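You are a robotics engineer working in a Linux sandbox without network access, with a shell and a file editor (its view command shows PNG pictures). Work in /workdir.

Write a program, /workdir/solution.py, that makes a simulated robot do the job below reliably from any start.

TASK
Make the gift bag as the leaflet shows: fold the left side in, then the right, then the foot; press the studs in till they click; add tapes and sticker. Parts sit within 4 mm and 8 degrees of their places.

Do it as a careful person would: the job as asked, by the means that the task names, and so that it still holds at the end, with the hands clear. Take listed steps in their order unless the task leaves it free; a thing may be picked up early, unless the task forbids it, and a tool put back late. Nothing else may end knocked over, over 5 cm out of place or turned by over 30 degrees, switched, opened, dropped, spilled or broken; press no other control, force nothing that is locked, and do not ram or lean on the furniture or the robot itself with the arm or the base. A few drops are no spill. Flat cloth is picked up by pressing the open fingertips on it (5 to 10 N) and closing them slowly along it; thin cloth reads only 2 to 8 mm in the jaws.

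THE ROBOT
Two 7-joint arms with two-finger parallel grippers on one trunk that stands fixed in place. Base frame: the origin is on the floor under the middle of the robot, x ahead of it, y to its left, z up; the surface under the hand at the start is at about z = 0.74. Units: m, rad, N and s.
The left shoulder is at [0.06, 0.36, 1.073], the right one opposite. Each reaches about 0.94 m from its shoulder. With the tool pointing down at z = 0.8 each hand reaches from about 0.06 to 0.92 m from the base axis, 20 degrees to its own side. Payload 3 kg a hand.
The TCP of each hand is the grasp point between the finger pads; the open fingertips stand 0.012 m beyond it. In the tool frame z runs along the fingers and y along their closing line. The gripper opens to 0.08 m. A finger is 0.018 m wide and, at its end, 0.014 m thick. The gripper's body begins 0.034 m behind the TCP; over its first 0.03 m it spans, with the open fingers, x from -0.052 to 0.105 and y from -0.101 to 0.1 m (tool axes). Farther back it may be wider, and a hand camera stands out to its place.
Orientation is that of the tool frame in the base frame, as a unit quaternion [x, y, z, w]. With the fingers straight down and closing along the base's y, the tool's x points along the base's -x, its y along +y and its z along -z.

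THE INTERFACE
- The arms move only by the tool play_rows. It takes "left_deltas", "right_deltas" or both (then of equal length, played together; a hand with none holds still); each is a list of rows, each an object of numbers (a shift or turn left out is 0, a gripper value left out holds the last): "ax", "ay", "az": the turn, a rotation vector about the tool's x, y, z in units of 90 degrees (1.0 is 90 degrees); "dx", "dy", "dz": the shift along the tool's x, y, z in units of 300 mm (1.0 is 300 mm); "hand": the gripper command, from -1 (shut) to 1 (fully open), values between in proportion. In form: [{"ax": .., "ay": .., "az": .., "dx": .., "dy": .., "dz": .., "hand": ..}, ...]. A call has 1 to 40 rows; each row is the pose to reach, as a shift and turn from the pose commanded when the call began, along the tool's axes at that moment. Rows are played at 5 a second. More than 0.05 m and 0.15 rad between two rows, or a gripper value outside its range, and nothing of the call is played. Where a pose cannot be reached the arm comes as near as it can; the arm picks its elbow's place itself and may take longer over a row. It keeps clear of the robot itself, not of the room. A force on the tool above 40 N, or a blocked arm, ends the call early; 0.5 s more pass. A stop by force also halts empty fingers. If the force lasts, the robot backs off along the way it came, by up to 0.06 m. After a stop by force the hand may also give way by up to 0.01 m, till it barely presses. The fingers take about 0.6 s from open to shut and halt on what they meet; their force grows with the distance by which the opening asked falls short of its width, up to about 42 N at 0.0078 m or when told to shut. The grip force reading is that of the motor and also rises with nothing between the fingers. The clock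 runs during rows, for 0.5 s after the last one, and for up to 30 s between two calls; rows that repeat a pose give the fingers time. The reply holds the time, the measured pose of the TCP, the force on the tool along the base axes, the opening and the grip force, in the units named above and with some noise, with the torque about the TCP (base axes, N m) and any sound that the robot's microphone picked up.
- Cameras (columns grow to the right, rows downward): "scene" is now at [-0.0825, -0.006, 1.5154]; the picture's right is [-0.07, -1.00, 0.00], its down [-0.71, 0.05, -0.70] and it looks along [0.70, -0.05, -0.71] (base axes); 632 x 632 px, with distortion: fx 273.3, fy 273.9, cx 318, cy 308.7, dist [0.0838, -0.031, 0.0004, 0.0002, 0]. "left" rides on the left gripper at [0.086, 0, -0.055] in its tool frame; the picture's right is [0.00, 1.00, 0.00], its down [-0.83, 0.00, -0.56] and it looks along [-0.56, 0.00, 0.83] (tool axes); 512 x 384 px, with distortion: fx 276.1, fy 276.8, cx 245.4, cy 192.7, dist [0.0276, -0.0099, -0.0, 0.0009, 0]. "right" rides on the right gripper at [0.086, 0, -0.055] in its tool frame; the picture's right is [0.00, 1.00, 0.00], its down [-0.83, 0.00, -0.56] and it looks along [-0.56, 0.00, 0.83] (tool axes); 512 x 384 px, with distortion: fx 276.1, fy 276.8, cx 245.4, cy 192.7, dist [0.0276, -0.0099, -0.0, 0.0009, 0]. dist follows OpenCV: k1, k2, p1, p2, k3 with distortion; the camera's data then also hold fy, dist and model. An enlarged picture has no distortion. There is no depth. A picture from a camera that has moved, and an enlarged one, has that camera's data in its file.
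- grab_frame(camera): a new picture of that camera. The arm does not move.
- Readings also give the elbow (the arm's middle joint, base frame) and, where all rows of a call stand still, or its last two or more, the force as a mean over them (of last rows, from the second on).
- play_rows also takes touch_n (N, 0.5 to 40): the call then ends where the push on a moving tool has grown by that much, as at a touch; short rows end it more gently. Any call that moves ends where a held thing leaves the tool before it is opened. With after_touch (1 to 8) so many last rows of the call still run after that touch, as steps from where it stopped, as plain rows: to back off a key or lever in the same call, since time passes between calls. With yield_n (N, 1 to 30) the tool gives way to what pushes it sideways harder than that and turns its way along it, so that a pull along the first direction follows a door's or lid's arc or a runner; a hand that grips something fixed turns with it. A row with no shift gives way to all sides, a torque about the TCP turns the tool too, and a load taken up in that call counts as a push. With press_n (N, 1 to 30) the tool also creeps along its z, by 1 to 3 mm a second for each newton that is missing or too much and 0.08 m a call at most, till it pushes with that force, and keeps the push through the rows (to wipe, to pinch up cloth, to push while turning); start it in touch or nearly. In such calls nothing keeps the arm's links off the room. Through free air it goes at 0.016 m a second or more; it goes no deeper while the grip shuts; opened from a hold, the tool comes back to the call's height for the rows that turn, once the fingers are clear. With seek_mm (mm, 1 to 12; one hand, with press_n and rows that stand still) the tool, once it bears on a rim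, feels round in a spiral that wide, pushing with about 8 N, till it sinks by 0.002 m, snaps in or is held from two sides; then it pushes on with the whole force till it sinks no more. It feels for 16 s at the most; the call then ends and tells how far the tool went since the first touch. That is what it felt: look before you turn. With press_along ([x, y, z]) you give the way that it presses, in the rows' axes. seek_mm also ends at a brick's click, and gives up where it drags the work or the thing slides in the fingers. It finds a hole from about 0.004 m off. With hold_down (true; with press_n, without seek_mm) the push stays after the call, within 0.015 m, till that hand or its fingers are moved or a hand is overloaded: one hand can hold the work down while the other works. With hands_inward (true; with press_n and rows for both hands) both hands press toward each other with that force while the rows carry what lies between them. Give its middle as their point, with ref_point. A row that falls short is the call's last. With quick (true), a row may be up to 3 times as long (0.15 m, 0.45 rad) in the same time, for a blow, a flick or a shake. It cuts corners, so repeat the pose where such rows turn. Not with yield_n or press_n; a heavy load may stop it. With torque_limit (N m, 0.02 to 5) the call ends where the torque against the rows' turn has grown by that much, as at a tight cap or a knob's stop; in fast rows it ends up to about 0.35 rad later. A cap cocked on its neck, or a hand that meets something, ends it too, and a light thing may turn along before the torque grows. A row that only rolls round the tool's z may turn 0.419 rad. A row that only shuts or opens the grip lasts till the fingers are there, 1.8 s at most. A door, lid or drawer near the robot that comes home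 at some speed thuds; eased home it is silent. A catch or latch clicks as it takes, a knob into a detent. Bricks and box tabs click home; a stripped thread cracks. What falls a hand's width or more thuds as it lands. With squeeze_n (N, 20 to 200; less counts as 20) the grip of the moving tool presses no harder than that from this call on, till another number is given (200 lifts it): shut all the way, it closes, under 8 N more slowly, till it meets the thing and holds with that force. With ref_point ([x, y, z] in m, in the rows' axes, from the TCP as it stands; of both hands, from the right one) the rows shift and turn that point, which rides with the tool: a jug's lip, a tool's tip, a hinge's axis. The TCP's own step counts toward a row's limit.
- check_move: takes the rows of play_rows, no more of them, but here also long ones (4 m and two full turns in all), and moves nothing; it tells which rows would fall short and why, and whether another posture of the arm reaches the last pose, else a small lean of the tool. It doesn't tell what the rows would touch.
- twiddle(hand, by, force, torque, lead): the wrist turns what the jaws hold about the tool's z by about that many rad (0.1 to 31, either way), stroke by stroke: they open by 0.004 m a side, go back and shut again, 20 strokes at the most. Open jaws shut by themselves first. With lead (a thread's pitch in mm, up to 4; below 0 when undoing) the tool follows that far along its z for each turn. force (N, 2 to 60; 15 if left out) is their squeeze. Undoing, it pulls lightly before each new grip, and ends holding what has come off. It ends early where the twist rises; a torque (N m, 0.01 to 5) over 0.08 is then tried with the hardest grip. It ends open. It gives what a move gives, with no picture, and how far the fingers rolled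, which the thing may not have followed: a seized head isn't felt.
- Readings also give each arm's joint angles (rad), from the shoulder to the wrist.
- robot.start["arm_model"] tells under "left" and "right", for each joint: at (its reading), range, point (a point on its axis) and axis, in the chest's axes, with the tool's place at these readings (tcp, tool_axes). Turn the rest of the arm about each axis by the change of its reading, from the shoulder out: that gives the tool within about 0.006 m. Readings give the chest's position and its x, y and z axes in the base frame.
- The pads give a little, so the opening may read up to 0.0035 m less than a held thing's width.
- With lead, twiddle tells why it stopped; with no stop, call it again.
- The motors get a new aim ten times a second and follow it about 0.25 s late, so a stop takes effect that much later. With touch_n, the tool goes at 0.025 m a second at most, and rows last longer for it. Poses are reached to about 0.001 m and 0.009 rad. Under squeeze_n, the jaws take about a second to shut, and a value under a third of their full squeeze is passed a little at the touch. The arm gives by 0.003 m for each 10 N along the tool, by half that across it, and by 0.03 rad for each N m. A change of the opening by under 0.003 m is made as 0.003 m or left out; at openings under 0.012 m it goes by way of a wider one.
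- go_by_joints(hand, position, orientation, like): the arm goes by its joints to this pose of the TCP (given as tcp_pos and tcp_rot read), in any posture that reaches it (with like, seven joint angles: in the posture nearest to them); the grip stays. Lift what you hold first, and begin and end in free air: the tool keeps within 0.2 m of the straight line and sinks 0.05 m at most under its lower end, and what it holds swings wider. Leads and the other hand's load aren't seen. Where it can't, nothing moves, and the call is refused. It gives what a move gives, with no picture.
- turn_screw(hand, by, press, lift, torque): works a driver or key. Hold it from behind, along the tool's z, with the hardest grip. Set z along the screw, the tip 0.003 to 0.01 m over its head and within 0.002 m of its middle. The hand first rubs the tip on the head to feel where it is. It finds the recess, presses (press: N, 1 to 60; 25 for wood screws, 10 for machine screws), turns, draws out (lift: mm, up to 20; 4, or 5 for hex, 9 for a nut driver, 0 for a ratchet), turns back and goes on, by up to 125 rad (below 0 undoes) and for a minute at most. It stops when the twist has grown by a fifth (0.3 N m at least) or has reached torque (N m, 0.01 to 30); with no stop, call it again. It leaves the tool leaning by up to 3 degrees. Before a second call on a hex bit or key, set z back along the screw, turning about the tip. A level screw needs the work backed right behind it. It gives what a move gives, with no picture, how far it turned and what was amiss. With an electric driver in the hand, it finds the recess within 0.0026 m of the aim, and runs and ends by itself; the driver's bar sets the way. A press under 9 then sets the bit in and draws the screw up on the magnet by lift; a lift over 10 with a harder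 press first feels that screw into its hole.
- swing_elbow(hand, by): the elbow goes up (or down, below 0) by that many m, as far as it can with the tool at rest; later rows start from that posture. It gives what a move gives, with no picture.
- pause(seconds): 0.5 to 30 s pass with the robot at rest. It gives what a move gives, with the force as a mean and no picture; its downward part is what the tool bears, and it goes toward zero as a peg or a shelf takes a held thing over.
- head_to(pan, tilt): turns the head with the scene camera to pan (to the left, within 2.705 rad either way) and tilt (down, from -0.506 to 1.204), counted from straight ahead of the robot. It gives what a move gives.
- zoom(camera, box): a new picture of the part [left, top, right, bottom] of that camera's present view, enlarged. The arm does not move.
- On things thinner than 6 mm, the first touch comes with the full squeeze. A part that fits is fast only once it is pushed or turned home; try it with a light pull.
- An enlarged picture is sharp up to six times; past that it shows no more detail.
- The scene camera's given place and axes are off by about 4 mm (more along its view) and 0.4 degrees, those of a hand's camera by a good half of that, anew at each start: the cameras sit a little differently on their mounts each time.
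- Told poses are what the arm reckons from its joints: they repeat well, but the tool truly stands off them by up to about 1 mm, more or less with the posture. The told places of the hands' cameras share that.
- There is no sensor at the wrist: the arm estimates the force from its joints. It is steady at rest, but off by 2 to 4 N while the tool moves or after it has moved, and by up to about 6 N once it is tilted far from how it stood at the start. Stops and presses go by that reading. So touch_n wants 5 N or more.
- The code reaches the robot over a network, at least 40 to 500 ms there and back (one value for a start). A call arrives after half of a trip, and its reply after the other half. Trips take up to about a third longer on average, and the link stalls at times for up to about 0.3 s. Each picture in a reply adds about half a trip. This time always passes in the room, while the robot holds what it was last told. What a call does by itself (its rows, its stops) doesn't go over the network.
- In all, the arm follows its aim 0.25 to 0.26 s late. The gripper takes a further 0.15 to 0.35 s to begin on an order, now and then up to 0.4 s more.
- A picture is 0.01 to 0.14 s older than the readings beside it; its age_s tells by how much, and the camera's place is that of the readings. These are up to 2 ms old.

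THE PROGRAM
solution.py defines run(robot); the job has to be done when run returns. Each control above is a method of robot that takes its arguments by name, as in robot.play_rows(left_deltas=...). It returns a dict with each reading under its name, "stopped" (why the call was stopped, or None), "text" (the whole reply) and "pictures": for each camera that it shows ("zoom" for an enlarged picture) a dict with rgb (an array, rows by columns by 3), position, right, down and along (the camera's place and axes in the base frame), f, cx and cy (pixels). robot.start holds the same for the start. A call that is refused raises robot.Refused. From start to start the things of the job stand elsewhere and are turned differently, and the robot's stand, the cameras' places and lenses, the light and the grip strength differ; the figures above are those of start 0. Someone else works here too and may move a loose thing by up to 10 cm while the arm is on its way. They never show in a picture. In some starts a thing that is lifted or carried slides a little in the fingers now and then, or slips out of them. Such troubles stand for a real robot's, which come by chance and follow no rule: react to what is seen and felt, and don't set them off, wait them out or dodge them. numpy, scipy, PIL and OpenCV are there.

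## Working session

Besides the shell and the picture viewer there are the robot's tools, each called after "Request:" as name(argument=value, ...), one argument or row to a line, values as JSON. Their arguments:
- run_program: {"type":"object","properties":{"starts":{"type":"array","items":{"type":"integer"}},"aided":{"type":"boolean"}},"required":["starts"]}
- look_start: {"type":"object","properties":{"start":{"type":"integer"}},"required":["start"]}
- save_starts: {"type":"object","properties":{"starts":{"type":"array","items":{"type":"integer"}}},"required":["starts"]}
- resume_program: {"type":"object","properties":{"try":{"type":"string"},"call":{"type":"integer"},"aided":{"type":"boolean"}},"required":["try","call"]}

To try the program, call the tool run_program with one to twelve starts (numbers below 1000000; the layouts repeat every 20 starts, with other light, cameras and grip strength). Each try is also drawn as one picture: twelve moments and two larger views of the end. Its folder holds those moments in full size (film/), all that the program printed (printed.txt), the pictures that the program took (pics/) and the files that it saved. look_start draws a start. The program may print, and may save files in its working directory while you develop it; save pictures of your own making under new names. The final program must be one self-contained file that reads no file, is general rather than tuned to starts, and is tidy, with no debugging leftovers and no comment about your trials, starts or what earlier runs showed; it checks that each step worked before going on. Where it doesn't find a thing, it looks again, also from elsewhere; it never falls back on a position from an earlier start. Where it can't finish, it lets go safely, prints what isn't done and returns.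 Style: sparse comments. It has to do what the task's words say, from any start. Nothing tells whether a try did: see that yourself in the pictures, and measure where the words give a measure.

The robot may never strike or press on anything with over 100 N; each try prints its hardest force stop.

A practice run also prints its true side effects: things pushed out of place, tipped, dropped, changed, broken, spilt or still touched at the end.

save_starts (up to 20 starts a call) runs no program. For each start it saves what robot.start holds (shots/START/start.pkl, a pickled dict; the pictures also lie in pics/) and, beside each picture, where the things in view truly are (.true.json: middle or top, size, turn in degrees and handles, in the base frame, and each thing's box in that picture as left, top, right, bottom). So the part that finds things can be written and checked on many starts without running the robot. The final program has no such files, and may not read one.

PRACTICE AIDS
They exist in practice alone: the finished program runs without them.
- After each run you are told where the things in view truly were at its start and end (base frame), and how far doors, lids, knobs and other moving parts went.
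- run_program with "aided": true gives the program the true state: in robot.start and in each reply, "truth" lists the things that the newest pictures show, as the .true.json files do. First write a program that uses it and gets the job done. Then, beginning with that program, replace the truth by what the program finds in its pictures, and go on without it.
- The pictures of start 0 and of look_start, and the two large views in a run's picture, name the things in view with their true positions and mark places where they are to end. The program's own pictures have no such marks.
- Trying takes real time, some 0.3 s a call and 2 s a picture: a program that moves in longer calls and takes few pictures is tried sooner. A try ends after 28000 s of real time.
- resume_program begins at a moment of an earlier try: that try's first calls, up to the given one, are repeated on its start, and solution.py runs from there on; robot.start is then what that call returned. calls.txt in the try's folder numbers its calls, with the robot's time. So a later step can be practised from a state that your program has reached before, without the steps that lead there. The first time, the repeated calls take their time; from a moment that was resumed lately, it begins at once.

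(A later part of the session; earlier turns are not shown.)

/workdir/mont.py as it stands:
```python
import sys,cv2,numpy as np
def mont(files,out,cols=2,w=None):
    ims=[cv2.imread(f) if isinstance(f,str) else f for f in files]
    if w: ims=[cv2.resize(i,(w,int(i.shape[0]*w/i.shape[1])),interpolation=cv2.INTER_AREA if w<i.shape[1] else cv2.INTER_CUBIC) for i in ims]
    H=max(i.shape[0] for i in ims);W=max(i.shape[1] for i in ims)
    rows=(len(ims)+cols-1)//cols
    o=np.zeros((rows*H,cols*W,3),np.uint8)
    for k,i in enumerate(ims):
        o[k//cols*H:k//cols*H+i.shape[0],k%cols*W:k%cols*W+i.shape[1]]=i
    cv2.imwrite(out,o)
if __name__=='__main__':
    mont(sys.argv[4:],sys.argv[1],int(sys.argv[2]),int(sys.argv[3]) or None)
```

View /tmp/a.png

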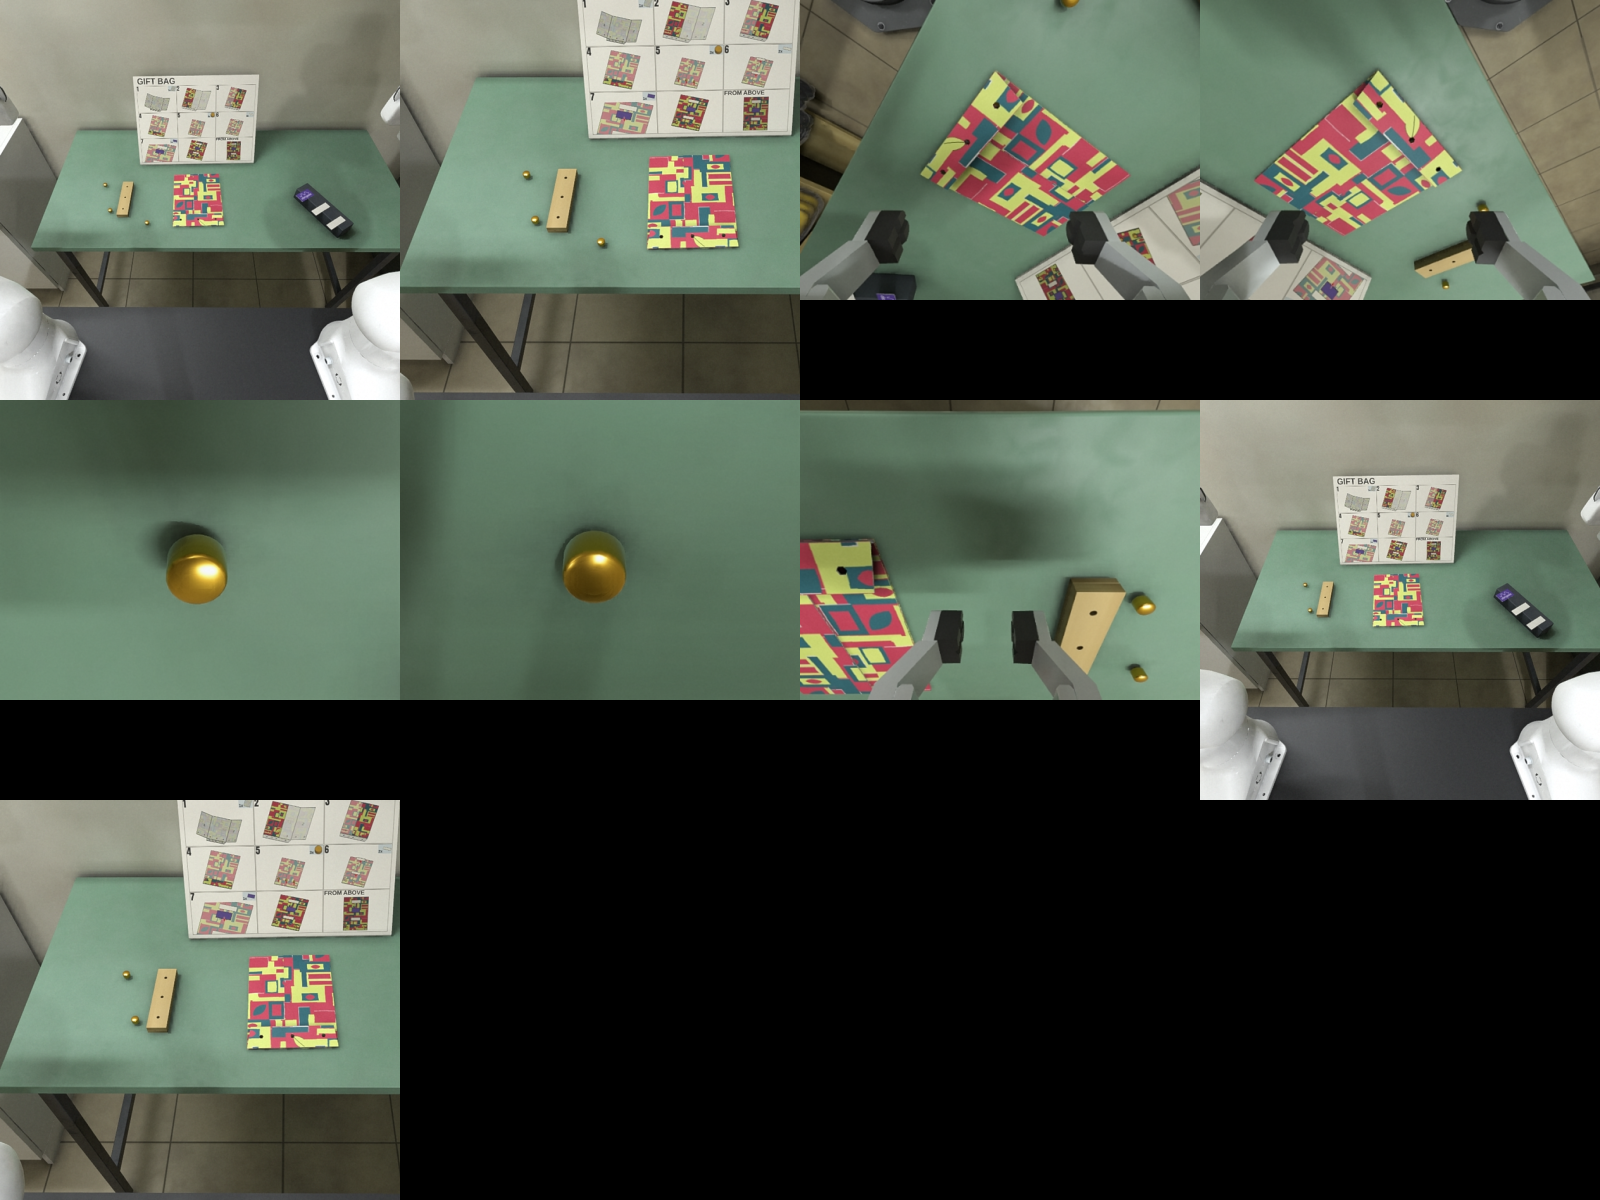

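Request:
run_program(
  starts=[240,241,242,243,244,245,246,247,248,249],
)

```text
start 240: the program ran to its end; ended at 727 s after 472 calls; force stops 0; side effects: none; picture: runs/156_start240/film.png
truly, at the start (base frame, m): printed sheet middle [0.708, 0.084, 0.74], turned -99.0 degrees; white tape strip middle [0.639, -0.302, 0.785], turned -66.0 degrees; white tape strip middle [0.694, -0.278, 0.785], turned -66.0 degrees; purple sticker middle [0.753, -0.25, 0.786], turned -66.0 degrees; gold press stud middle [0.689, 0.266, 0.747], turned 38.0 degrees; gold press stud middle [0.815, 0.303, 0.747], turned 67.0 degrees; gold press stud middle [0.645, 0.16, 0.748], turned -151.0 degrees; printed sheet right flap middle [0.69, -0.038, 0.756], turned to 19.7 degrees (shut 180.0, open 0.0); tape strip holder middle [0.707, -0.294, 0.762], turned -66.0 degrees; printed sheet foot flap middle [0.581, 0.104, 0.751], turned to 32.0 degrees (shut 180.0, open 0.0); stud holder middle [0.718, 0.34, 0.748], turned -90.0 degrees; printed sheet left flap middle [0.728, 0.206, 0.756], turned to 19.7 degrees (shut 180.0, open 0.0)
truly, at the end (base frame, m): printed sheet middle [0.667, -0.016, 0.74], turned -88.0 degrees; white tape strip middle [0.633, -0.018, 0.744], turned -87.0 degrees; white tape strip middle [0.747, -0.012, 0.744], turned -88.0 degrees; purple sticker middle [0.69, -0.016, 0.744], turned -88.0 degrees; gold press stud middle [0.578, -0.02, 0.749], turned 40.0 degrees; gold press stud middle [0.576, 0.035, 0.749], turned 66.0 degrees; gold press stud middle [0.58, -0.075, 0.749], turned 153.0 degrees; bagged purple dress middle [0.304, -0.764, 0.845], turned 90.0 degrees
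truly, parts that move: printed sheet right flap turns from 180 (shut) to 0 (open) degrees: 19.7 at the start, 19.2 to 180.3 on the way, 179.7 at the end; printed sheet foot flap turns from 180 (shut) to 0 (open) degrees: 32 at the start, 32 to 180.3 on the way, 179.6 at the end; printed sheet left flap turns from 180 (shut) to 0 (open) degrees: 19.7 at the start, 19.7 to 180.3 on the way, 179.6 at the end
The gift bag is made.

start 241: the program ran to its end; ended at 773 s after 484 calls; force stops 0; side effects: none; picture: runs/156_start241/film.png
truly, at the start (base frame, m): printed sheet middle [0.478, -0.086, 0.74], turned -92.0 degrees; white tape strip middle [0.453, -0.358, 0.785], turned -90.0 degrees; white tape strip middle [0.513, -0.357, 0.785], turned -90.0 degrees; purple sticker middle [0.578, -0.355, 0.786], turned -90.0 degrees; gold press stud middle [0.465, -0.026, 0.748], turned 18.0 degrees; tape strip holder middle [0.518, -0.377, 0.762], turned -90.0 degrees; printed sheet left flap middle [0.484, 0.037, 0.756], turned to 19.7 degrees (shut 180.0, open 0.0); stud holder middle [0.468, 0.19, 0.748], turned -90.0 degrees; printed sheet right flap middle [0.475, -0.21, 0.756], turned to 19.7 degrees (shut 180.0, open 0.0); leaflet middle [0.723, -0.071, 0.873], turned -90.0 degrees; printed sheet foot flap middle [0.35, -0.082, 0.751], turned to 32.0 degrees (shut 180.0, open 0.0)
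truly, at the end (base frame, m): printed sheet middle [0.48, 0.011, 0.74], turned -94.0 degrees; white tape strip middle [0.446, 0.014, 0.744], turned -94.0 degrees; white tape strip middle [0.56, 0.008, 0.744], turned -94.0 degrees; purple sticker middle [0.504, 0.011, 0.744], turned -94.0 degrees; gold press stud middle [0.391, 0.017, 0.749], turned -119.0 degrees; gold press stud middle [0.388, -0.038, 0.749], turned 44.0 degrees; gold press stud middle [0.395, 0.072, 0.749], turned -142.0 degrees; tape strip holder middle [0.518, -0.377, 0.762], turned -90.0 degrees; box lid middle [0.63, 0.82, 0.897], turned -90.0 degrees
truly, parts that move: printed sheet left flap turns from 180 (shut) to 0 (open) degrees: 19.7 at the start, 19.4 to 180.3 on the way, 179.6 at the end; printed sheet right flap turns from 180 (shut) to 0 (open) degrees: 19.7 at the start, 19.7 to 180.3 on the way, 179.7 at the end; printed sheet foot flap turns from 180 (shut) to 0 (open) degrees: 32 at the start, 32 to 180.3 on the way, 179.6 at the end
The gift bag is made.

start 242: the program ran to its end; ended at 882 s after 464 calls; force stops 0; side effects: press stud does not stay where it was left; picture: runs/156_start242/film.png
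truly, at the start (base frame, m): printed sheet middle [0.427, -0.11, 0.74], turned -109.0 degrees; white tape strip middle [0.34, -0.448, 0.785], turned -74.0 degrees; white tape strip middle [0.398, -0.432, 0.785], turned -74.0 degrees; purple sticker middle [0.46, -0.412, 0.786], turned -74.0 degrees; gold press stud middle [0.49, 0.142, 0.747], turned -99.0 degrees; gold press stud middle [0.521, -0.063, 0.748], turned -70.0 degrees; tape strip holder middle [0.408, -0.449, 0.762], turned -74.0 degrees; printed sheet right flap middle [0.388, -0.227, 0.756], turned to 19.5 degrees (shut 180.0, open 0.0); leaflet middle [0.685, -0.097, 0.873], turned -92.0 degrees; printed sheet left flap middle [0.468, 0.007, 0.756], turned to 19.5 degrees (shut 180.0, open 0.0); stud holder middle [0.418, 0.19, 0.748], turned -90.0 degrees; printed sheet foot flap middle [0.306, -0.068, 0.751], turned to 32.0 degrees (shut 180.0, open 0.0)
truly, at the end (base frame, m): printed sheet middle [0.454, -0.071, 0.74], turned -90.0 degrees; white tape strip middle [0.34, -0.448, 0.785], turned -74.0 degrees; white tape strip middle [0.398, -0.432, 0.785], turned -74.0 degrees; purple sticker middle [0.46, -0.412, 0.786], turned -74.0 degrees; gold press stud middle [0.365, -0.07, 0.749], turned -62.0 degrees; gold press stud middle [0.365, -0.015, 0.749], turned 63.0 degrees; tape strip holder middle [0.408, -0.449, 0.762], turned -74.0 degrees; box lid middle [0.58, 0.82, 0.897], turned -90.0 degrees
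truly, parts that move: printed sheet right flap turns from 180 (shut) to 0 (open) degrees: 19.5 at the start, 18.7 to 180.3 on the way, 179.7 at the end; printed sheet left flap turns from 180 (shut) to 0 (open) degrees: 19.5 at the start, 17.8 to 180.3 on the way, 179.6 at the end; printed sheet foot flap turns from 180 (shut) to 0 (open) degrees: 32 at the start, 32 to 180.3 on the way, 179.6 at the end
setting stud 2: the stud has gone
setting stud 3: no loose stud is to be seen
setting stud 3: no loose stud is to be seen
setting stud 3: no loose stud is to be seen
setting stud 3: no loose stud is to be seen
setting stud 3: no loose stud is to be seen
setting stud 3: no loose stud is to be seen
Not done: setting stud 3; laying the first tape; smoothing the first tape; laying the second tape; smoothing the second tape; laying the sticker; smoothing the sticker; leaving the bag on the table

start 243: the program ran to its end; ended at 829 s after 461 calls; force stops 0; side effects: none; picture: runs/156_start243/film.png
truly, at the start (base frame, m): printed sheet middle [0.49, 0.015, 0.74], turned -110.0 degrees; white tape strip middle [0.368, -0.167, 0.785], turned -102.0 degrees; white tape strip middle [0.426, -0.18, 0.785], turned -102.0 degrees; purple sticker middle [0.49, -0.192, 0.786], turned -102.0 degrees; tape strip holder middle [0.427, -0.201, 0.762], turned -102.0 degrees; printed sheet right flap middle [0.45, -0.102, 0.756], turned to 19.7 degrees (shut 180.0, open 0.0); stud holder middle [0.468, 0.29, 0.748], turned -90.0 degrees; printed sheet left flap middle [0.532, 0.131, 0.756], turned to 19.7 degrees (shut 180.0, open 0.0); leaflet middle [0.736, 0.011, 0.873], turned -90.0 degrees; printed sheet foot flap middle [0.369, 0.058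, 0.751], turned to 32.0 degrees (shut 180.0, open 0.0)
truly, at the end (base frame, m): printed sheet middle [0.508, 0.107, 0.74], turned -90.0 degrees; white tape strip middle [0.472, 0.108, 0.744], turned -90.0 degrees; white tape strip middle [0.587, 0.107, 0.744], turned -90.0 degrees; purple sticker middle [0.531, 0.108, 0.744], turned -90.0 degrees; gold press stud middle [0.419, 0.107, 0.749], turned 32.0 degrees; gold press stud middle [0.419, 0.162, 0.749], turned 167.0 degrees; gold press stud middle [0.418, 0.052, 0.749], turned 81.0 degrees; stud holder middle [0.468, 0.29, 0.748], turned -90.0 degrees; tape strip holder middle [0.427, -0.201, 0.762], turned -102.0 degrees
truly, parts that move: printed sheet right flap turns from 180 (shut) to 0 (open) degrees: 19.7 at the start, 19.7 to 180.3 on the way, 179.7 at the end; printed sheet left flap turns from 180 (shut) to 0 (open) degrees: 19.7 at the start, 18 to 180.3 on the way, 179.6 at the end; printed sheet foot flap turns from 180 (shut) to 0 (open) degrees: 32 at the start, 32 to 180.3 on the way, 179.6 at the end
The gift bag is made.

start 244: the program ran to its end; ended at 736 s after 388 calls; force stops 0; side effects: none; picture: runs/156_start244/film.png
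truly, at the start (base frame, m): printed sheet middle [0.562, 0.043, 0.74], turned -88.0 degrees; white tape strip middle [0.464, -0.299, 0.785], turned -120.0 degrees; white tape strip middle [0.516, -0.329, 0.785], turned -120.0 degrees; purple sticker middle [0.573, -0.36, 0.786], turned -120.0 degrees; gold press stud middle [0.484, 0.315, 0.747], turned 121.0 degrees; gold press stud middle [0.643, 0.352, 0.747], turned 152.0 degrees; gold press stud middle [0.661, 0.234, 0.747], turned -44.0 degrees; printed sheet right flap middle [0.569, -0.081, 0.756], turned to 19.7 degrees (shut 180.0, open 0.0); tape strip holder middle [0.51, -0.349, 0.762], turned -120.0 degrees; stud holder middle [0.568, 0.29, 0.748], turned -90.0 degrees; printed sheet left flap middle [0.559, 0.166, 0.756], turned to 19.7 degrees (shut 180.0, open 0.0); leaflet middle [0.826, -0.001, 0.873], turned -90.0 degrees; printed sheet foot flap middle [0.435, 0.038, 0.751], turned to 32.0 degrees (shut 180.0, open 0.0)
truly, at the end (base frame, m): printed sheet middle [0.571, 0.047, 0.74], turned -88.0 degrees; white tape strip middle [0.65, 0.049, 0.744], turned -88.0 degrees; white tape strip middle [0.535, 0.046, 0.744], turned -88.0 degrees; purple sticker middle [0.593, 0.048, 0.744], turned -88.0 degrees; gold press stud middle [0.482, 0.044, 0.749], turned 138.0 degrees; gold press stud middle [0.48, 0.099, 0.749], turned 155.0 degrees; gold press stud middle [0.483, -0.011, 0.749], turned 33.0 degrees; tape strip holder middle [0.51, -0.349, 0.762], turned -120.0 degrees; stud holder middle [0.568, 0.29, 0.748], turned -90.0 degrees
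truly, parts that move: printed sheet right flap turns from 180 (shut) to 0 (open) degrees: 19.7 at the start, 19.7 to 180.3 on the way, 179.7 at the end; printed sheet left flap turns from 180 (shut) to 0 (open) degrees: 19.7 at the start, 19.7 to 180.3 on the way, 179.6 at the end; printed sheet foot flap turns from 180 (shut) to 0 (open) degrees: 32 at the start, 32 to 180.3 on the way, 179.6 at the end
The gift bag is made.

start 245: the program ran to its end; ended at 593 s after 395 calls; force stops 0; side effects: none; picture: runs/156_start245/film.png
truly, at the start (base frame, m): printed sheet middle [0.414, 0.028, 0.74], turned -110.0 degrees; white tape strip middle [0.368, -0.285, 0.785], turned -121.0 degrees; white tape strip middle [0.42, -0.316, 0.785], turned -121.0 degrees; purple sticker middle [0.477, -0.347, 0.786], turned -121.0 degrees; gold press stud middle [0.486, 0.223, 0.747], turned -7.0 degrees; tape strip holder middle [0.414, -0.335, 0.762], turned -121.0 degrees; leaflet middle [0.681, 0.124, 0.873], turned -92.0 degrees; printed sheet left flap middle [0.458, 0.143, 0.756], turned to 19.7 degrees (shut 180.0, open 0.0); stud holder middle [0.418, 0.29, 0.748], turned -90.0 degrees; printed sheet right flap middle [0.373, -0.089, 0.756], turned to 19.7 degrees (shut 180.0, open 0.0); printed sheet foot flap middle [0.294, 0.072, 0.751], turned to 32.0 degrees (shut 180.0, open 0.0)
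truly, at the end (base frame, m): printed sheet middle [0.444, 0.048, 0.74], turned -88.0 degrees; white tape strip middle [0.41, 0.048, 0.744], turned -88.0 degrees; white tape strip middle [0.524, 0.052, 0.744], turned -88.0 degrees; purple sticker middle [0.466, 0.049, 0.744], turned -88.0 degrees; gold press stud middle [0.357, -0.01, 0.749], turned -5.0 degrees; gold press stud middle [0.355, 0.045, 0.749], turned -18.0 degrees; gold press stud middle [0.353, 0.1, 0.749], turned 177.0 degrees; tape strip holder middle [0.414, -0.335, 0.762], turned -121.0 degrees; stud holder middle [0.418, 0.29, 0.748], turned -90.0 degrees
truly, parts that move: printed sheet left flap turns from 180 (shut) to 0 (open) degrees: 19.7 at the start, 19.7 to 180.3 on the way, 179.6 at the end; printed sheet right flap turns from 180 (shut) to 0 (open) degrees: 19.7 at the start, 18.8 to 180.3 on the way, 179.7 at the end; printed sheet foot flap turns from 180 (shut) to 0 (open) degrees: 32 at the start, 32 to 180.3 on the way, 179.6 at the end
The gift bag is made.

start 246: the program ran to its end; ended at 758 s after 445 calls; force stops 0; side effects: none; picture: runs/156_start246/film.png
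truly, at the start (base frame, m): printed sheet middle [0.457, -0.036, 0.74], turned -64.0 degrees; white tape strip middle [0.488, -0.333, 0.785], turned -124.0 degrees; white tape strip middle [0.538, -0.367, 0.785], turned -124.0 degrees; purple sticker middle [0.592, -0.402, 0.786], turned -124.0 degrees; gold press stud middle [0.593, 0.283, 0.747], turned -99.0 degrees; gold press stud middle [0.425, -0.043, 0.748], turned -37.0 degrees; stud holder middle [0.468, 0.24, 0.748], turned -90.0 degrees; tape strip holder middle [0.531, -0.386, 0.762], turned -124.0 degrees; printed sheet left flap middle [0.404, 0.075, 0.756], turned to 19.7 degrees (shut 180.0, open 0.0); printed sheet right flap middle [0.512, -0.147, 0.756], turned to 19.7 degrees (shut 180.0, open 0.0); leaflet middle [0.73, -0.039, 0.873], turned -89.0 degrees; printed sheet foot flap middle [0.342, -0.092, 0.751], turned to 32.0 degrees (shut 180.0, open 0.0)
truly, at the end (base frame, m): printed sheet middle [0.487, 0.028, 0.74], turned -89.0 degrees; white tape strip middle [0.452, 0.028, 0.744], turned -89.0 degrees; white tape strip middle [0.569, 0.03, 0.744], turned -89.0 degrees; purple sticker middle [0.511, 0.029, 0.744], turned -89.0 degrees; gold press stud middle [0.397, 0.081, 0.749], turned -15.0 degrees; gold press stud middle [0.399, -0.029, 0.749], turned -98.0 degrees; gold press stud middle [0.398, 0.026, 0.749], turned -36.0 degrees; tape strip holder middle [0.531, -0.386, 0.762], turned -124.0 degrees; stud holder middle [0.468, 0.24, 0.748], turned -90.0 degrees
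truly, parts that move: printed sheet left flap turns from 180 (shut) to 0 (open) degrees: 19.7 at the start, 17.7 to 180.3 on the way, 179.6 at the end; printed sheet right flap turns from 180 (shut) to 0 (open) degrees: 19.7 at the start, 19.7 to 180.3 on the way, 179.7 at the end; printed sheet foot flap turns from 180 (shut) to 0 (open) degrees: 32 at the start, 32 to 180.3 on the way, 179.6 at the end
The gift bag is made.

start 247: the program ran to its end; ended at 672 s after 460 calls; force stops 0; side effects: none; picture: runs/156_start247/film.png
truly, at the start (base frame, m): printed sheet middle [0.399, 0.01, 0.74], turned -73.0 degrees; white tape strip middle [0.407, -0.236, 0.785], turned -95.0 degrees; white tape strip middle [0.467, -0.241, 0.785], turned -95.0 degrees; purple sticker middle [0.532, -0.244, 0.786], turned -95.0 degrees; gold press stud middle [0.427, 0.245, 0.747], turned 158.0 degrees; gold press stud middle [0.448, 0.069, 0.748], turned -63.0 degrees; gold press stud middle [0.475, 0.347, 0.747], turned -107.0 degrees; stud holder middle [0.418, 0.29, 0.748], turned -90.0 degrees; printed sheet left flap middle [0.365, 0.129, 0.756], turned to 19.7 degrees (shut 180.0, open 0.0); printed sheet right flap middle [0.437, -0.108, 0.756], turned to 19.7 degrees (shut 180.0, open 0.0); printed sheet foot flap middle [0.277, -0.027, 0.751], turned to 32.0 degrees (shut 180.0, open 0.0); leaflet middle [0.682, 0.01, 0.873], turned -90.0 degrees; tape strip holder middle [0.47, -0.261, 0.762], turned -95.0 degrees
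truly, at the end (base frame, m): printed sheet middle [0.401, 0.054, 0.74], turned -86.0 degrees; white tape strip middle [0.481, 0.061, 0.744], turned -86.0 degrees; white tape strip middle [0.368, 0.052, 0.744], turned -86.0 degrees; purple sticker middle [0.424, 0.056, 0.744], turned -86.0 degrees; gold press stud middle [0.316, -0.007, 0.749], turned -130.0 degrees; gold press stud middle [0.312, 0.048, 0.749], turned -61.0 degrees; gold press stud middle [0.308, 0.103, 0.749], turned -104.0 degrees; stud holder middle [0.418, 0.29, 0.748], turned -90.0 degrees; tape strip holder middle [0.47, -0.261, 0.762], turned -95.0 degrees
truly, parts that move: printed sheet left flap turns from 180 (shut) to 0 (open) degrees: 19.7 at the start, 18.9 to 180.3 on the way, 179.6 at the end; printed sheet right flap turns from 180 (shut) to 0 (open) degrees: 19.7 at the start, 19.7 to 180.3 on the way, 179.7 at the end; printed sheet foot flap turns from 180 (shut) to 0 (open) degrees: 32 at the start, 32 to 180.3 on the way, 179.6 at the end
The gift bag is made.

start 248: the program ran to its end; ended at 908 s after 599 calls; force stops 0; side effects: none; picture: runs/156_start248/film.png
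truly, at the start (base frame, m): printed sheet middle [0.715, 0.027, 0.74], turned 85.0 degrees; white tape strip middle [0.631, -0.319, 0.785], turned -129.0 degrees; white tape strip middle [0.678, -0.357, 0.785], turned -129.0 degrees; purple sticker middle [0.73, -0.396, 0.786], turned -129.0 degrees; gold press stud middle [0.767, 0.328, 0.747], turned -34.0 degrees; gold press stud middle [0.831, 0.284, 0.747], turned 145.0 degrees; gold press stud middle [0.837, 0.244, 0.747], turned 92.0 degrees; printed sheet left flap middle [0.703, -0.096, 0.756], turned to 19.5 degrees (shut 180.0, open 0.0); tape strip holder middle [0.669, -0.376, 0.762], turned -129.0 degrees; stud holder middle [0.718, 0.24, 0.748], turned -90.0 degrees; printed sheet right flap middle [0.725, 0.15, 0.756], turned to 19.5 degrees (shut 180.0, open 0.0); printed sheet foot flap middle [0.843, 0.016, 0.751], turned to 32.0 degrees (shut 180.0, open 0.0)
truly, at the end (base frame, m): printed sheet middle [0.66, -0.018, 0.74], turned -89.0 degrees; white tape strip middle [0.626, -0.019, 0.744], turned -89.0 degrees; white tape strip middle [0.741, -0.017, 0.744], turned -90.0 degrees; purple sticker middle [0.682, -0.017, 0.744], turned -90.0 degrees; gold press stud middle [0.57, 0.036, 0.749], turned -34.0 degrees; gold press stud middle [0.571, -0.074, 0.749], turned 147.0 degrees; gold press stud middle [0.571, -0.019, 0.749], turned 85.0 degrees; tape strip holder middle [0.67, -0.375, 0.762], turned -129.0 degrees
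truly, parts that move: printed sheet left flap turns from 180 (shut) to 0 (open) degrees: 19.5 at the start, 18.1 to 180.3 on the way, 179.6 at the end; printed sheet right flap turns from 180 (shut) to 0 (open) degrees: 19.5 at the start, 18.5 to 180.3 on the way, 179.7 at the end; printed sheet foot flap turns from 180 (shut) to 0 (open) degrees: 32 at the start, 32 to 180.3 on the way, 179.6 at the end
The gift bag is made.

start 249: the program ran to its end; ended at 802 s after 430 calls; force stops 0; side effects: none; picture: runs/156_start249/film.png
truly, at the start (base frame, m): printed sheet middle [0.415, -0.027, 0.74], turned -89.0 degrees; white tape strip middle [0.445, -0.32, 0.785], turned -104.0 degrees; white tape strip middle [0.504, -0.334, 0.785], turned -104.0 degrees; purple sticker middle [0.567, -0.348, 0.786], turned -104.0 degrees; gold press stud middle [0.459, -0.019, 0.748], turned -160.0 degrees; gold press stud middle [0.46, 0.029, 0.748], turned -147.0 degrees; gold press stud middle [0.331, 0.319, 0.747], turned 147.0 degrees; tape strip holder middle [0.504, -0.355, 0.762], turned -104.0 degrees; printed sheet right flap middle [0.419, -0.151, 0.756], turned to 19.7 degrees (shut 180.0, open 0.0); leaflet middle [0.678, 0.041, 0.873], turned -86.0 degrees; stud holder middle [0.418, 0.29, 0.748], turned -90.0 degrees; printed sheet left flap middle [0.414, 0.096, 0.756], turned to 19.7 degrees (shut 180.0, open 0.0); printed sheet foot flap middle [0.287, -0.03, 0.751], turned to 32.0 degrees (shut 180.0, open 0.0)
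truly, at the end (base frame, m): printed sheet middle [0.415, 0.045, 0.74], turned -89.0 degrees; white tape strip middle [0.496, 0.046, 0.744], turned -90.0 degrees; white tape strip middle [0.38, 0.045, 0.744], turned -89.0 degrees; purple sticker middle [0.438, 0.046, 0.744], turned -89.0 degrees; gold press stud middle [0.327, -0.011, 0.749], turned -140.0 degrees; gold press stud middle [0.325, 0.099, 0.749], turned -149.0 degrees; gold press stud middle [0.326, 0.044, 0.749], turned 148.0 degrees; tape strip holder middle [0.504, -0.354, 0.762], turned -104.0 degrees; stud holder middle [0.418, 0.29, 0.748], turned -90.0 degrees
truly, parts that move: printed sheet right flap turns from 180 (shut) to 0 (open) degrees: 19.7 at the start, 19.7 to 180.3 on the way, 179.7 at the end; printed sheet left flap turns from 180 (shut) to 0 (open) degrees: 19.7 at the start, 19.7 to 180.3 on the way, 179.6 at the end; printed sheet foot flap turns from 180 (shut) to 0 (open) degrees: 32 at the start, 32 to 180.3 on the way, 179.6 at the end
The gift bag is made.
```

```bash
cd /workdir; cat > /tmp/m.py <<'E'
import numpy as np
D={
240:((0.667,-0.016,-88),[(0.633,-0.018,-87),(0.747,-0.012,-88),(0.69,-0.016,-88)],[(0.578,-0.02),(0.576,0.035),(0.58,-0.075)]),
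241:((0.48,0.011,-94),[(0.446,0.014,-94),(0.56,0.008,-94),(0.504,0.011,-94)],[(0.391,0.017),(0.388,-0.038),(0.395,0.072)]),
243:((0.508,0.107,-90),[(0.472,0.108,-90),(0.587,0.107,-90),(0.531,0.108,-90)],[(0.419,0.107),(0.419,0.162),(0.418,0.052)]),
244:((0.571,0.047,-88),[(0.535,0.046,-88),(0.65,0.049,-88),(0.593,0.048,-88)],[(0.482,0.044),(0.48,0.099),(0.483,-0.011)]),
245:((0.444,0.048,-88),[(0.41,0.048,-88),(0.524,0.052,-88),(0.466,0.049,-88)],[(0.357,-0.01),(0.355,0.045),(0.353,0.1)]),
246:((0.487,0.028,-89),[(0.452,0.028,-89),(0.569,0.03,-89),(0.511,0.029,-89)],[(0.397,0.081),(0.399,-0.029),(0.398,0.026)]),
247:((0.401,0.054,-86),[(0.368,0.052,-86),(0.481,0.061,-86),(0.424,0.056,-86)],[(0.316,-0.007),(0.312,0.048),(0.308,0.103)]),
248:((0.66,-0.018,-89),[(0.626,-0.019,-89),(0.741,-0.017,-90),(0.682,-0.017,-90)],[(0.57,0.036),(0.571,-0.074),(0.571,-0.019)]),
249:((0.415,0.045,-89),[(0.38,0.045,-89),(0.496,0.046,-90),(0.438,0.046,-89)],[(0.327,-0.011),(0.325,0.099),(0.326,0.044)])}
for k,(s,L,S) in D.items():
    a=np.radians(s[2]);R=np.array([[np.cos(a),np.sin(a)],[-np.sin(a),np.cos(a)]])
    e=[np.linalg.norm(R@(np.array(l[:2])-s[:2])-[0,v])*1e3 for l,v in zip(L,(-.035,.08,.023))]
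    t=[abs(l[2]-s[2]) for l in L]
    st=[min(np.linalg.norm(R@(np.array(p)-s[:2])-[u,-.09]) for u in(-.055,0,.055))*1e3 for p in S]
    print(k,np.round(e,1),t,np.round(st,1))
E
python3 /tmp/m.py; ls runs/156_start242/pics/*.png | xargs -n1 basename | tr '\n' ' '
```

```text
240 [1.3 1.2 0.8] [1, 0, 0] [1.3 1.2 1.4]
241 [1.1 2.6 1.9] [0, 0, 0] [0.8 1.7 1. ]
243 [1.4 1.  1. ] [0, 0, 0] [1. 1. 0.]
244 [1.  1.2 1. ] [0, 0, 0] [1.  0.9 0.1]
245 [1.6 1.2 1. ] [0, 0, 0] [1.  1.  0.9]
246 [0.6 2.1 1.2] [0, 0, 0] [1.  1.1 1.1]
247 [2.  1.4 0.4] [0, 0, 0] [1.  0.8 0.7]
248 [1.1 1.1 1.2] [0, 1, 1] [1.1 0.6 1.1]
249 [0.6 1.1 0.6] [0, 1, 0] [1.2 1.1 1.1]
000_left.png 000_right.png 000_scene.png 006_scene.png 007_zoom.png 008_zoom.png 011_left.png 013_left.png 016_left.png 023_right.png 028_right.png 033_right.png 038_zoom.png 041_zoom.png 043_zoom.png 046_left.png 059_zoom.png 062_zoom.png 064_zoom.png 067_left.png 080_zoom.png 088_zoom.png 095_right.png 096_left.png 103_left.png 127_zoom.png 128_zoom.png 134_right.png 149_zoom.png 155_left.png 156_right.png 164_right.png 185_zoom.png 186_zoom.png 196_right.png 197_left.png 206_left.png 231_zoom.png 233_left.png 235_left.png 238_zoom.png 240_zoom.png 242_left.png 248_left.png 258_zoom.png 260_zoom.png 262_left.png 266_zoom.png 267_zoom.png 269_zoom.png 271_zoom.png 273_left.png 280_left.png 284_left.png 295_zoom.png 296_zoom.png 298_left.png 300_left.png 303_left.png 305_left.png 307_left.png 309_left.png 311_left.png 314_left.png 316_left.png 318_left.png 320_left.png 322_left.png 325_left.png 327_left.png 329_left.png 331_zoom.png 332_zoom.png 333_zoom.png 334_zoom.png 336_left.png 339_left.png 341_left.png 343_left.png 345_left.png 347_left.png 350_left.png 352_left.png 354_left.png 356_left.png 358_left.png 360_left.png 363_left.png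 365_left.png 367_left.png 369_zoom.png 370_zoom.png 371_zoom.png 372_zoom.png 374_left.png 376_left.png 379_left.png 381_left.png 383_left.png 385_left.png 387_left.png 389_left.png 392_left.png 394_left.png 396_left.png 398_left.png 400_left.png 402_left.png 404_left.png 407_zoom.png 408_zoom.png 409_zoom.png 410_zoom.png 412_left.png 414_left.png 416_left.png 418_left.png 420_left.png 422_left.png 425_left.png 427_left.png 429_left.png 431_left.png 433_left.png 435_left.png 437_left.png 440_left.png 442_left.png 444_zoom.png 445_zoom.png 446_zoom.png 447_zoom.png 449_left.png 451_left.png 453_left.png 455_left.png 457_left.png 460_left.png 462_left.png 464_left.png 466_left.png 468_left.png 470_left.png 472_left.png 474_left.png 477_left.png 479_left.png 481_zoom.png 482_zoom.png 483_zoom.png 484_zoom.png 486_left.png 488_left.png 490_left.png 492_left.png 494_left.png 497_left.png 499_left.png 501_left.png 503_left.png 505_left.png 507_left.png 509_left.png 512_left.png 514_left.png 517_left.png 
```

View /workdir/runs/156_start248/film.png

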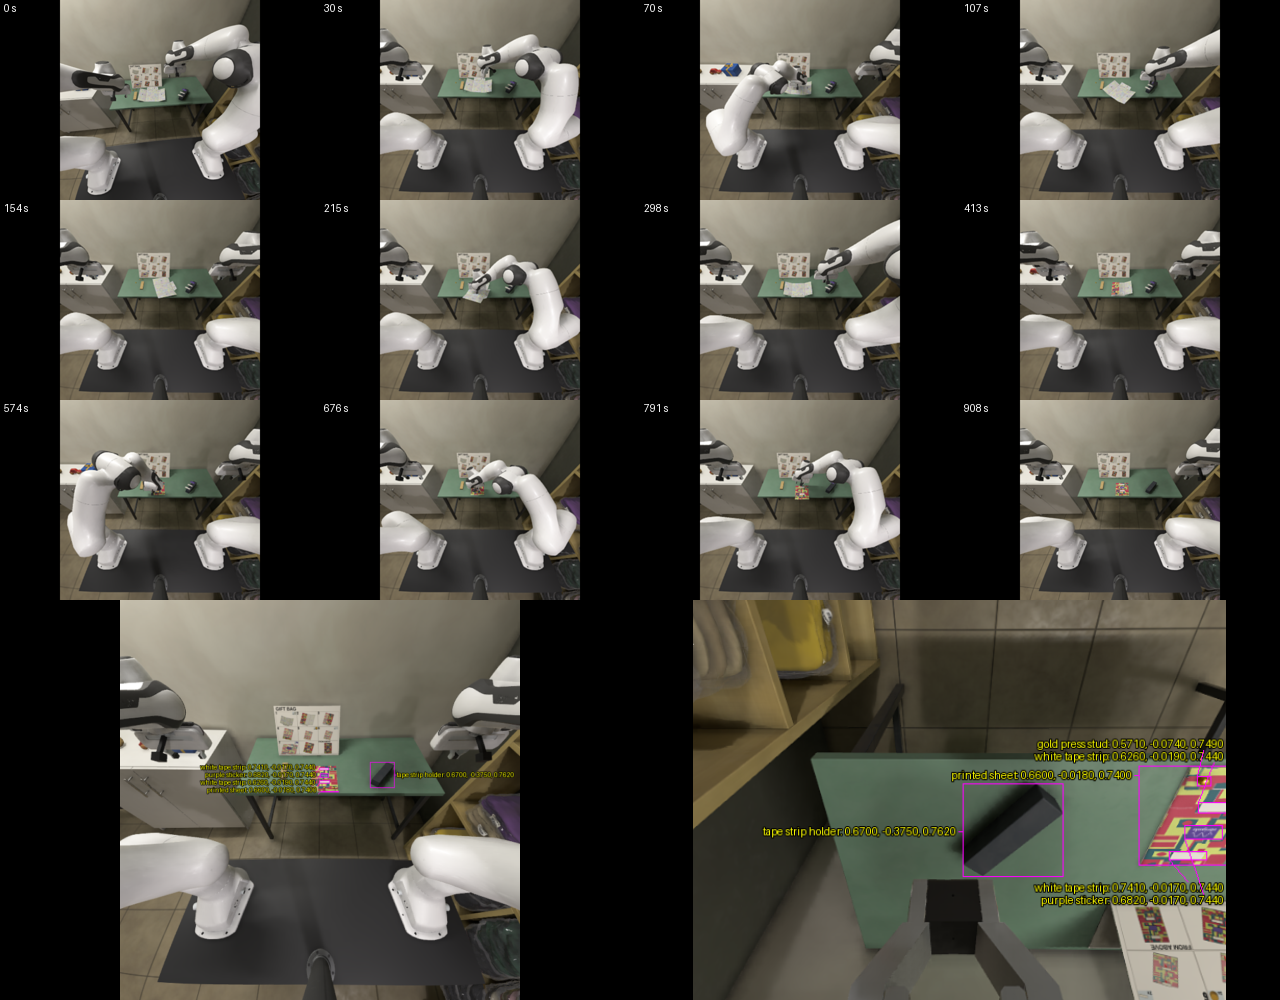

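```bash
cd /workdir/runs/156_start242/pics && python3 ../../../mont.py /tmp/a.png 4 400 231_zoom.png 238_zoom.png 242_left.png 248_left.png 258_zoom.png 260_zoom.png 262_left.png 266_zoom.png 267_zoom.png 295_zoom.png 296_zoom.png 482_zoom.png; sed -n 250,272p ../calls.txt
```

```text
250 380.3 s play_rows
251 381.1 s play_rows
252 382.3 s play_rows
253 384.0 s play_rows
254 387.9 s play_rows
255 389.4 s go_by_joints
256 389.5 s zoom
257 390.8 s zoom
258 394.7 s play_rows
259 394.9 s grab_frame
260 400.0 s play_rows
261 400.1 s grab_frame
262 405.3 s play_rows
263 405.4 s grab_frame
264 410.5 s play_rows
265 410.6 s grab_frame
266 415.8 s play_rows
267 415.9 s grab_frame
268 420.7 s play_rows
269 420.8 s grab_frame
270 425.5 s play_rows
271 425.7 s grab_frame
272 430.4 s play_rows
```

View /tmp/a.png

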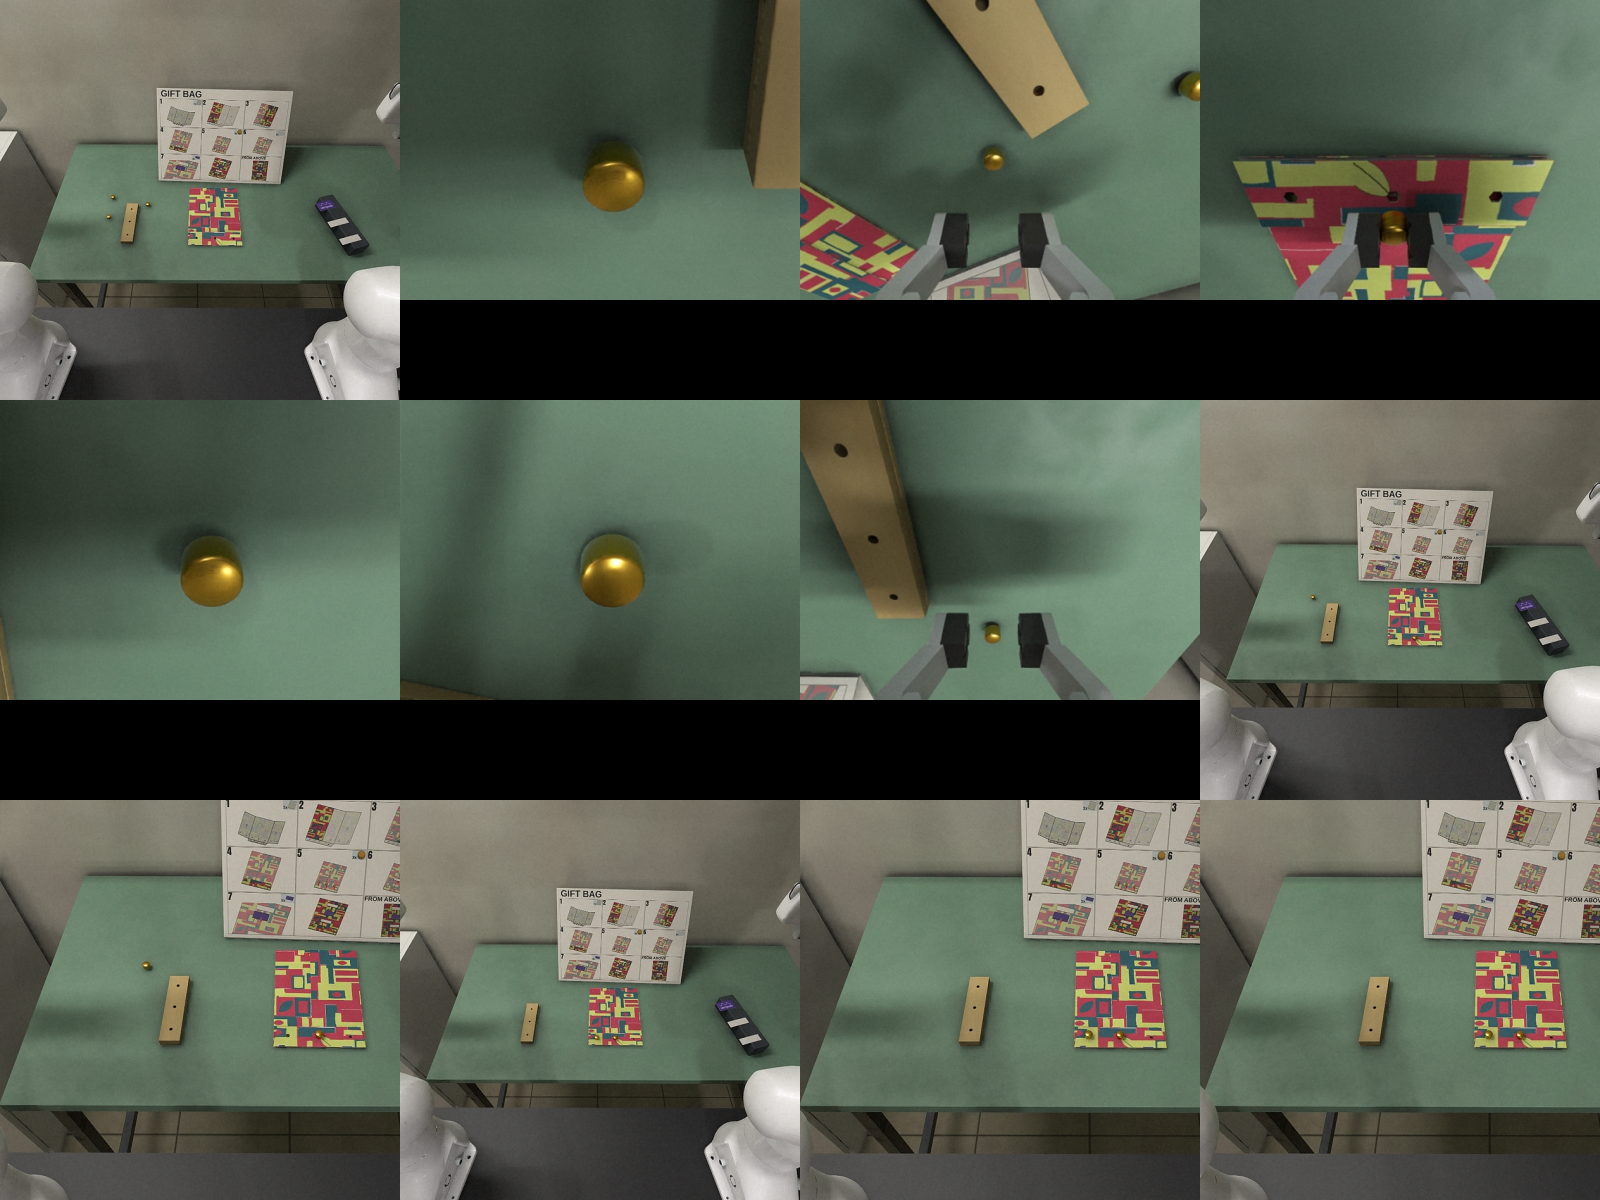

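```bash
cd /workdir && cmp solution.py runs/156_start249/solution.py && cmp solution.py runs/155_start230/solution.py && echo same; grep -n "^import\|^from" solution.py; grep -nE "open\(|truth|pickle|imwrite|\.save\(|np\.load" solution.py; echo "-- comments"; grep -n "#" solution.py | cut -c1-150; echo "-- prints"; grep -n "print(" solution.py; grep -niE "layout|trial|earlier run|start [0-9]" solution.py
```

```text
same
2:from collections import namedtuple
3:from contextlib import suppress
4:from functools import cached_property
5:from itertools import chain, product
7:import cv2
8:import numpy as np
9:from scipy.spatial.transform import Rotation
-- comments
18:# The bag's frame: u to the right, v from the foot to the mouth.
174:# ---------------------------------------------------------------- pictures
368:# ---------------------------------------------------------------- the sheet
523:# ---------------------------------------------------------------- the cameras' seats
528:# Edges of a wide open finger's pad that its camera sees, in the tool's axes.
578:# ---------------------------------------------------------------- the other things on the table
582:# Colour, and the box in the thing's own axes: tilt, low corner and high corner.
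609:    # The near edge's face has the top's colour.
677:    # Its wall mirrors the table, so the edge lies where the last of the yellow fades.
713:        # The last numbers let each silhouette slide a little in its picture.
729:        # On end, the outline is nearly the same both ways up; only a pin shows dark edges on the top.
737:# ---------------------------------------------------------------- the robot
976:# ---------------------------------------------------------------- keeping track of the table
1026:            # A cramped arm gets home by its joints, if it is high enough for that.
1098:            # An empty socket glints like a small stud.
1208:# ---------------------------------------------------------------- loose studs
1211:# How far beyond the TCP a stud's head sits: as deep in the jaws as the table allows, or proud of the fingertips.
1270:        # The wrist can turn a fallen stud farthest if it takes it off the middle and with the camera low.
1401:# ---------------------------------------------------------------- folding
1405:# The fingertip's way round a fold line: degrees and distance.
1409:# Where the other hand holds, where the fingers cross the fold line, their opening, and how far inside it they crease.
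1466:        # A flap that stood up again was pressed too far inside; one that stayed a little open, right on the fold line.
1523:# ---------------------------------------------------------------- setting the studs
1624:# ---------------------------------------------------------------- the tapes and the sticker
1627:# While a strip is laid, its pinched joint goes round its far end: degrees of the strip and of the hand's roll.
1741:        # Seen from the plane between the pads, the strip lies level.
1751:        # Of a small offset, about half is the two arms' disagreement.
1790:        # The glued finger either draws the strip and the bag along, or bends the strip open.
1821:# ---------------------------------------------------------------- the job
-- prints
1856:                print(f"{name}: {trouble}")
1870:    print("Not done: " + "; ".join(undone) if undone else "The gift bag is made.")
479:        trial = Sheet(prior + scaled * slack)
480:        return np.concatenate([outline_misses(view, trial, mark) for view, mark in zip(views, marks)])
494:    trials = [sheet.bent(flap, angle) for angle in rad(np.r_[10:130:10, 130:181:4])]
495:    return max(trials, key=lambda trial: trial.agreement(view))
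561:        _, trial, shifts = apply(scaled)
563:            [outline_misses(view, trial, mark, shift) / 0.0009 for view, mark, shift in zip(views, marks, shifts)]
714:        trial, slides = stud(x, axes), 0.0005 * np.repeat(x[5:].reshape(-1, 2), counts, axis=0)
715:        centres = trial.centre + np.einsum("nij,nj->ni", sights, slides)
716:        overlap = np.sum(normals * (centres - eyes), axis=1) + trial.extent(normals)
```

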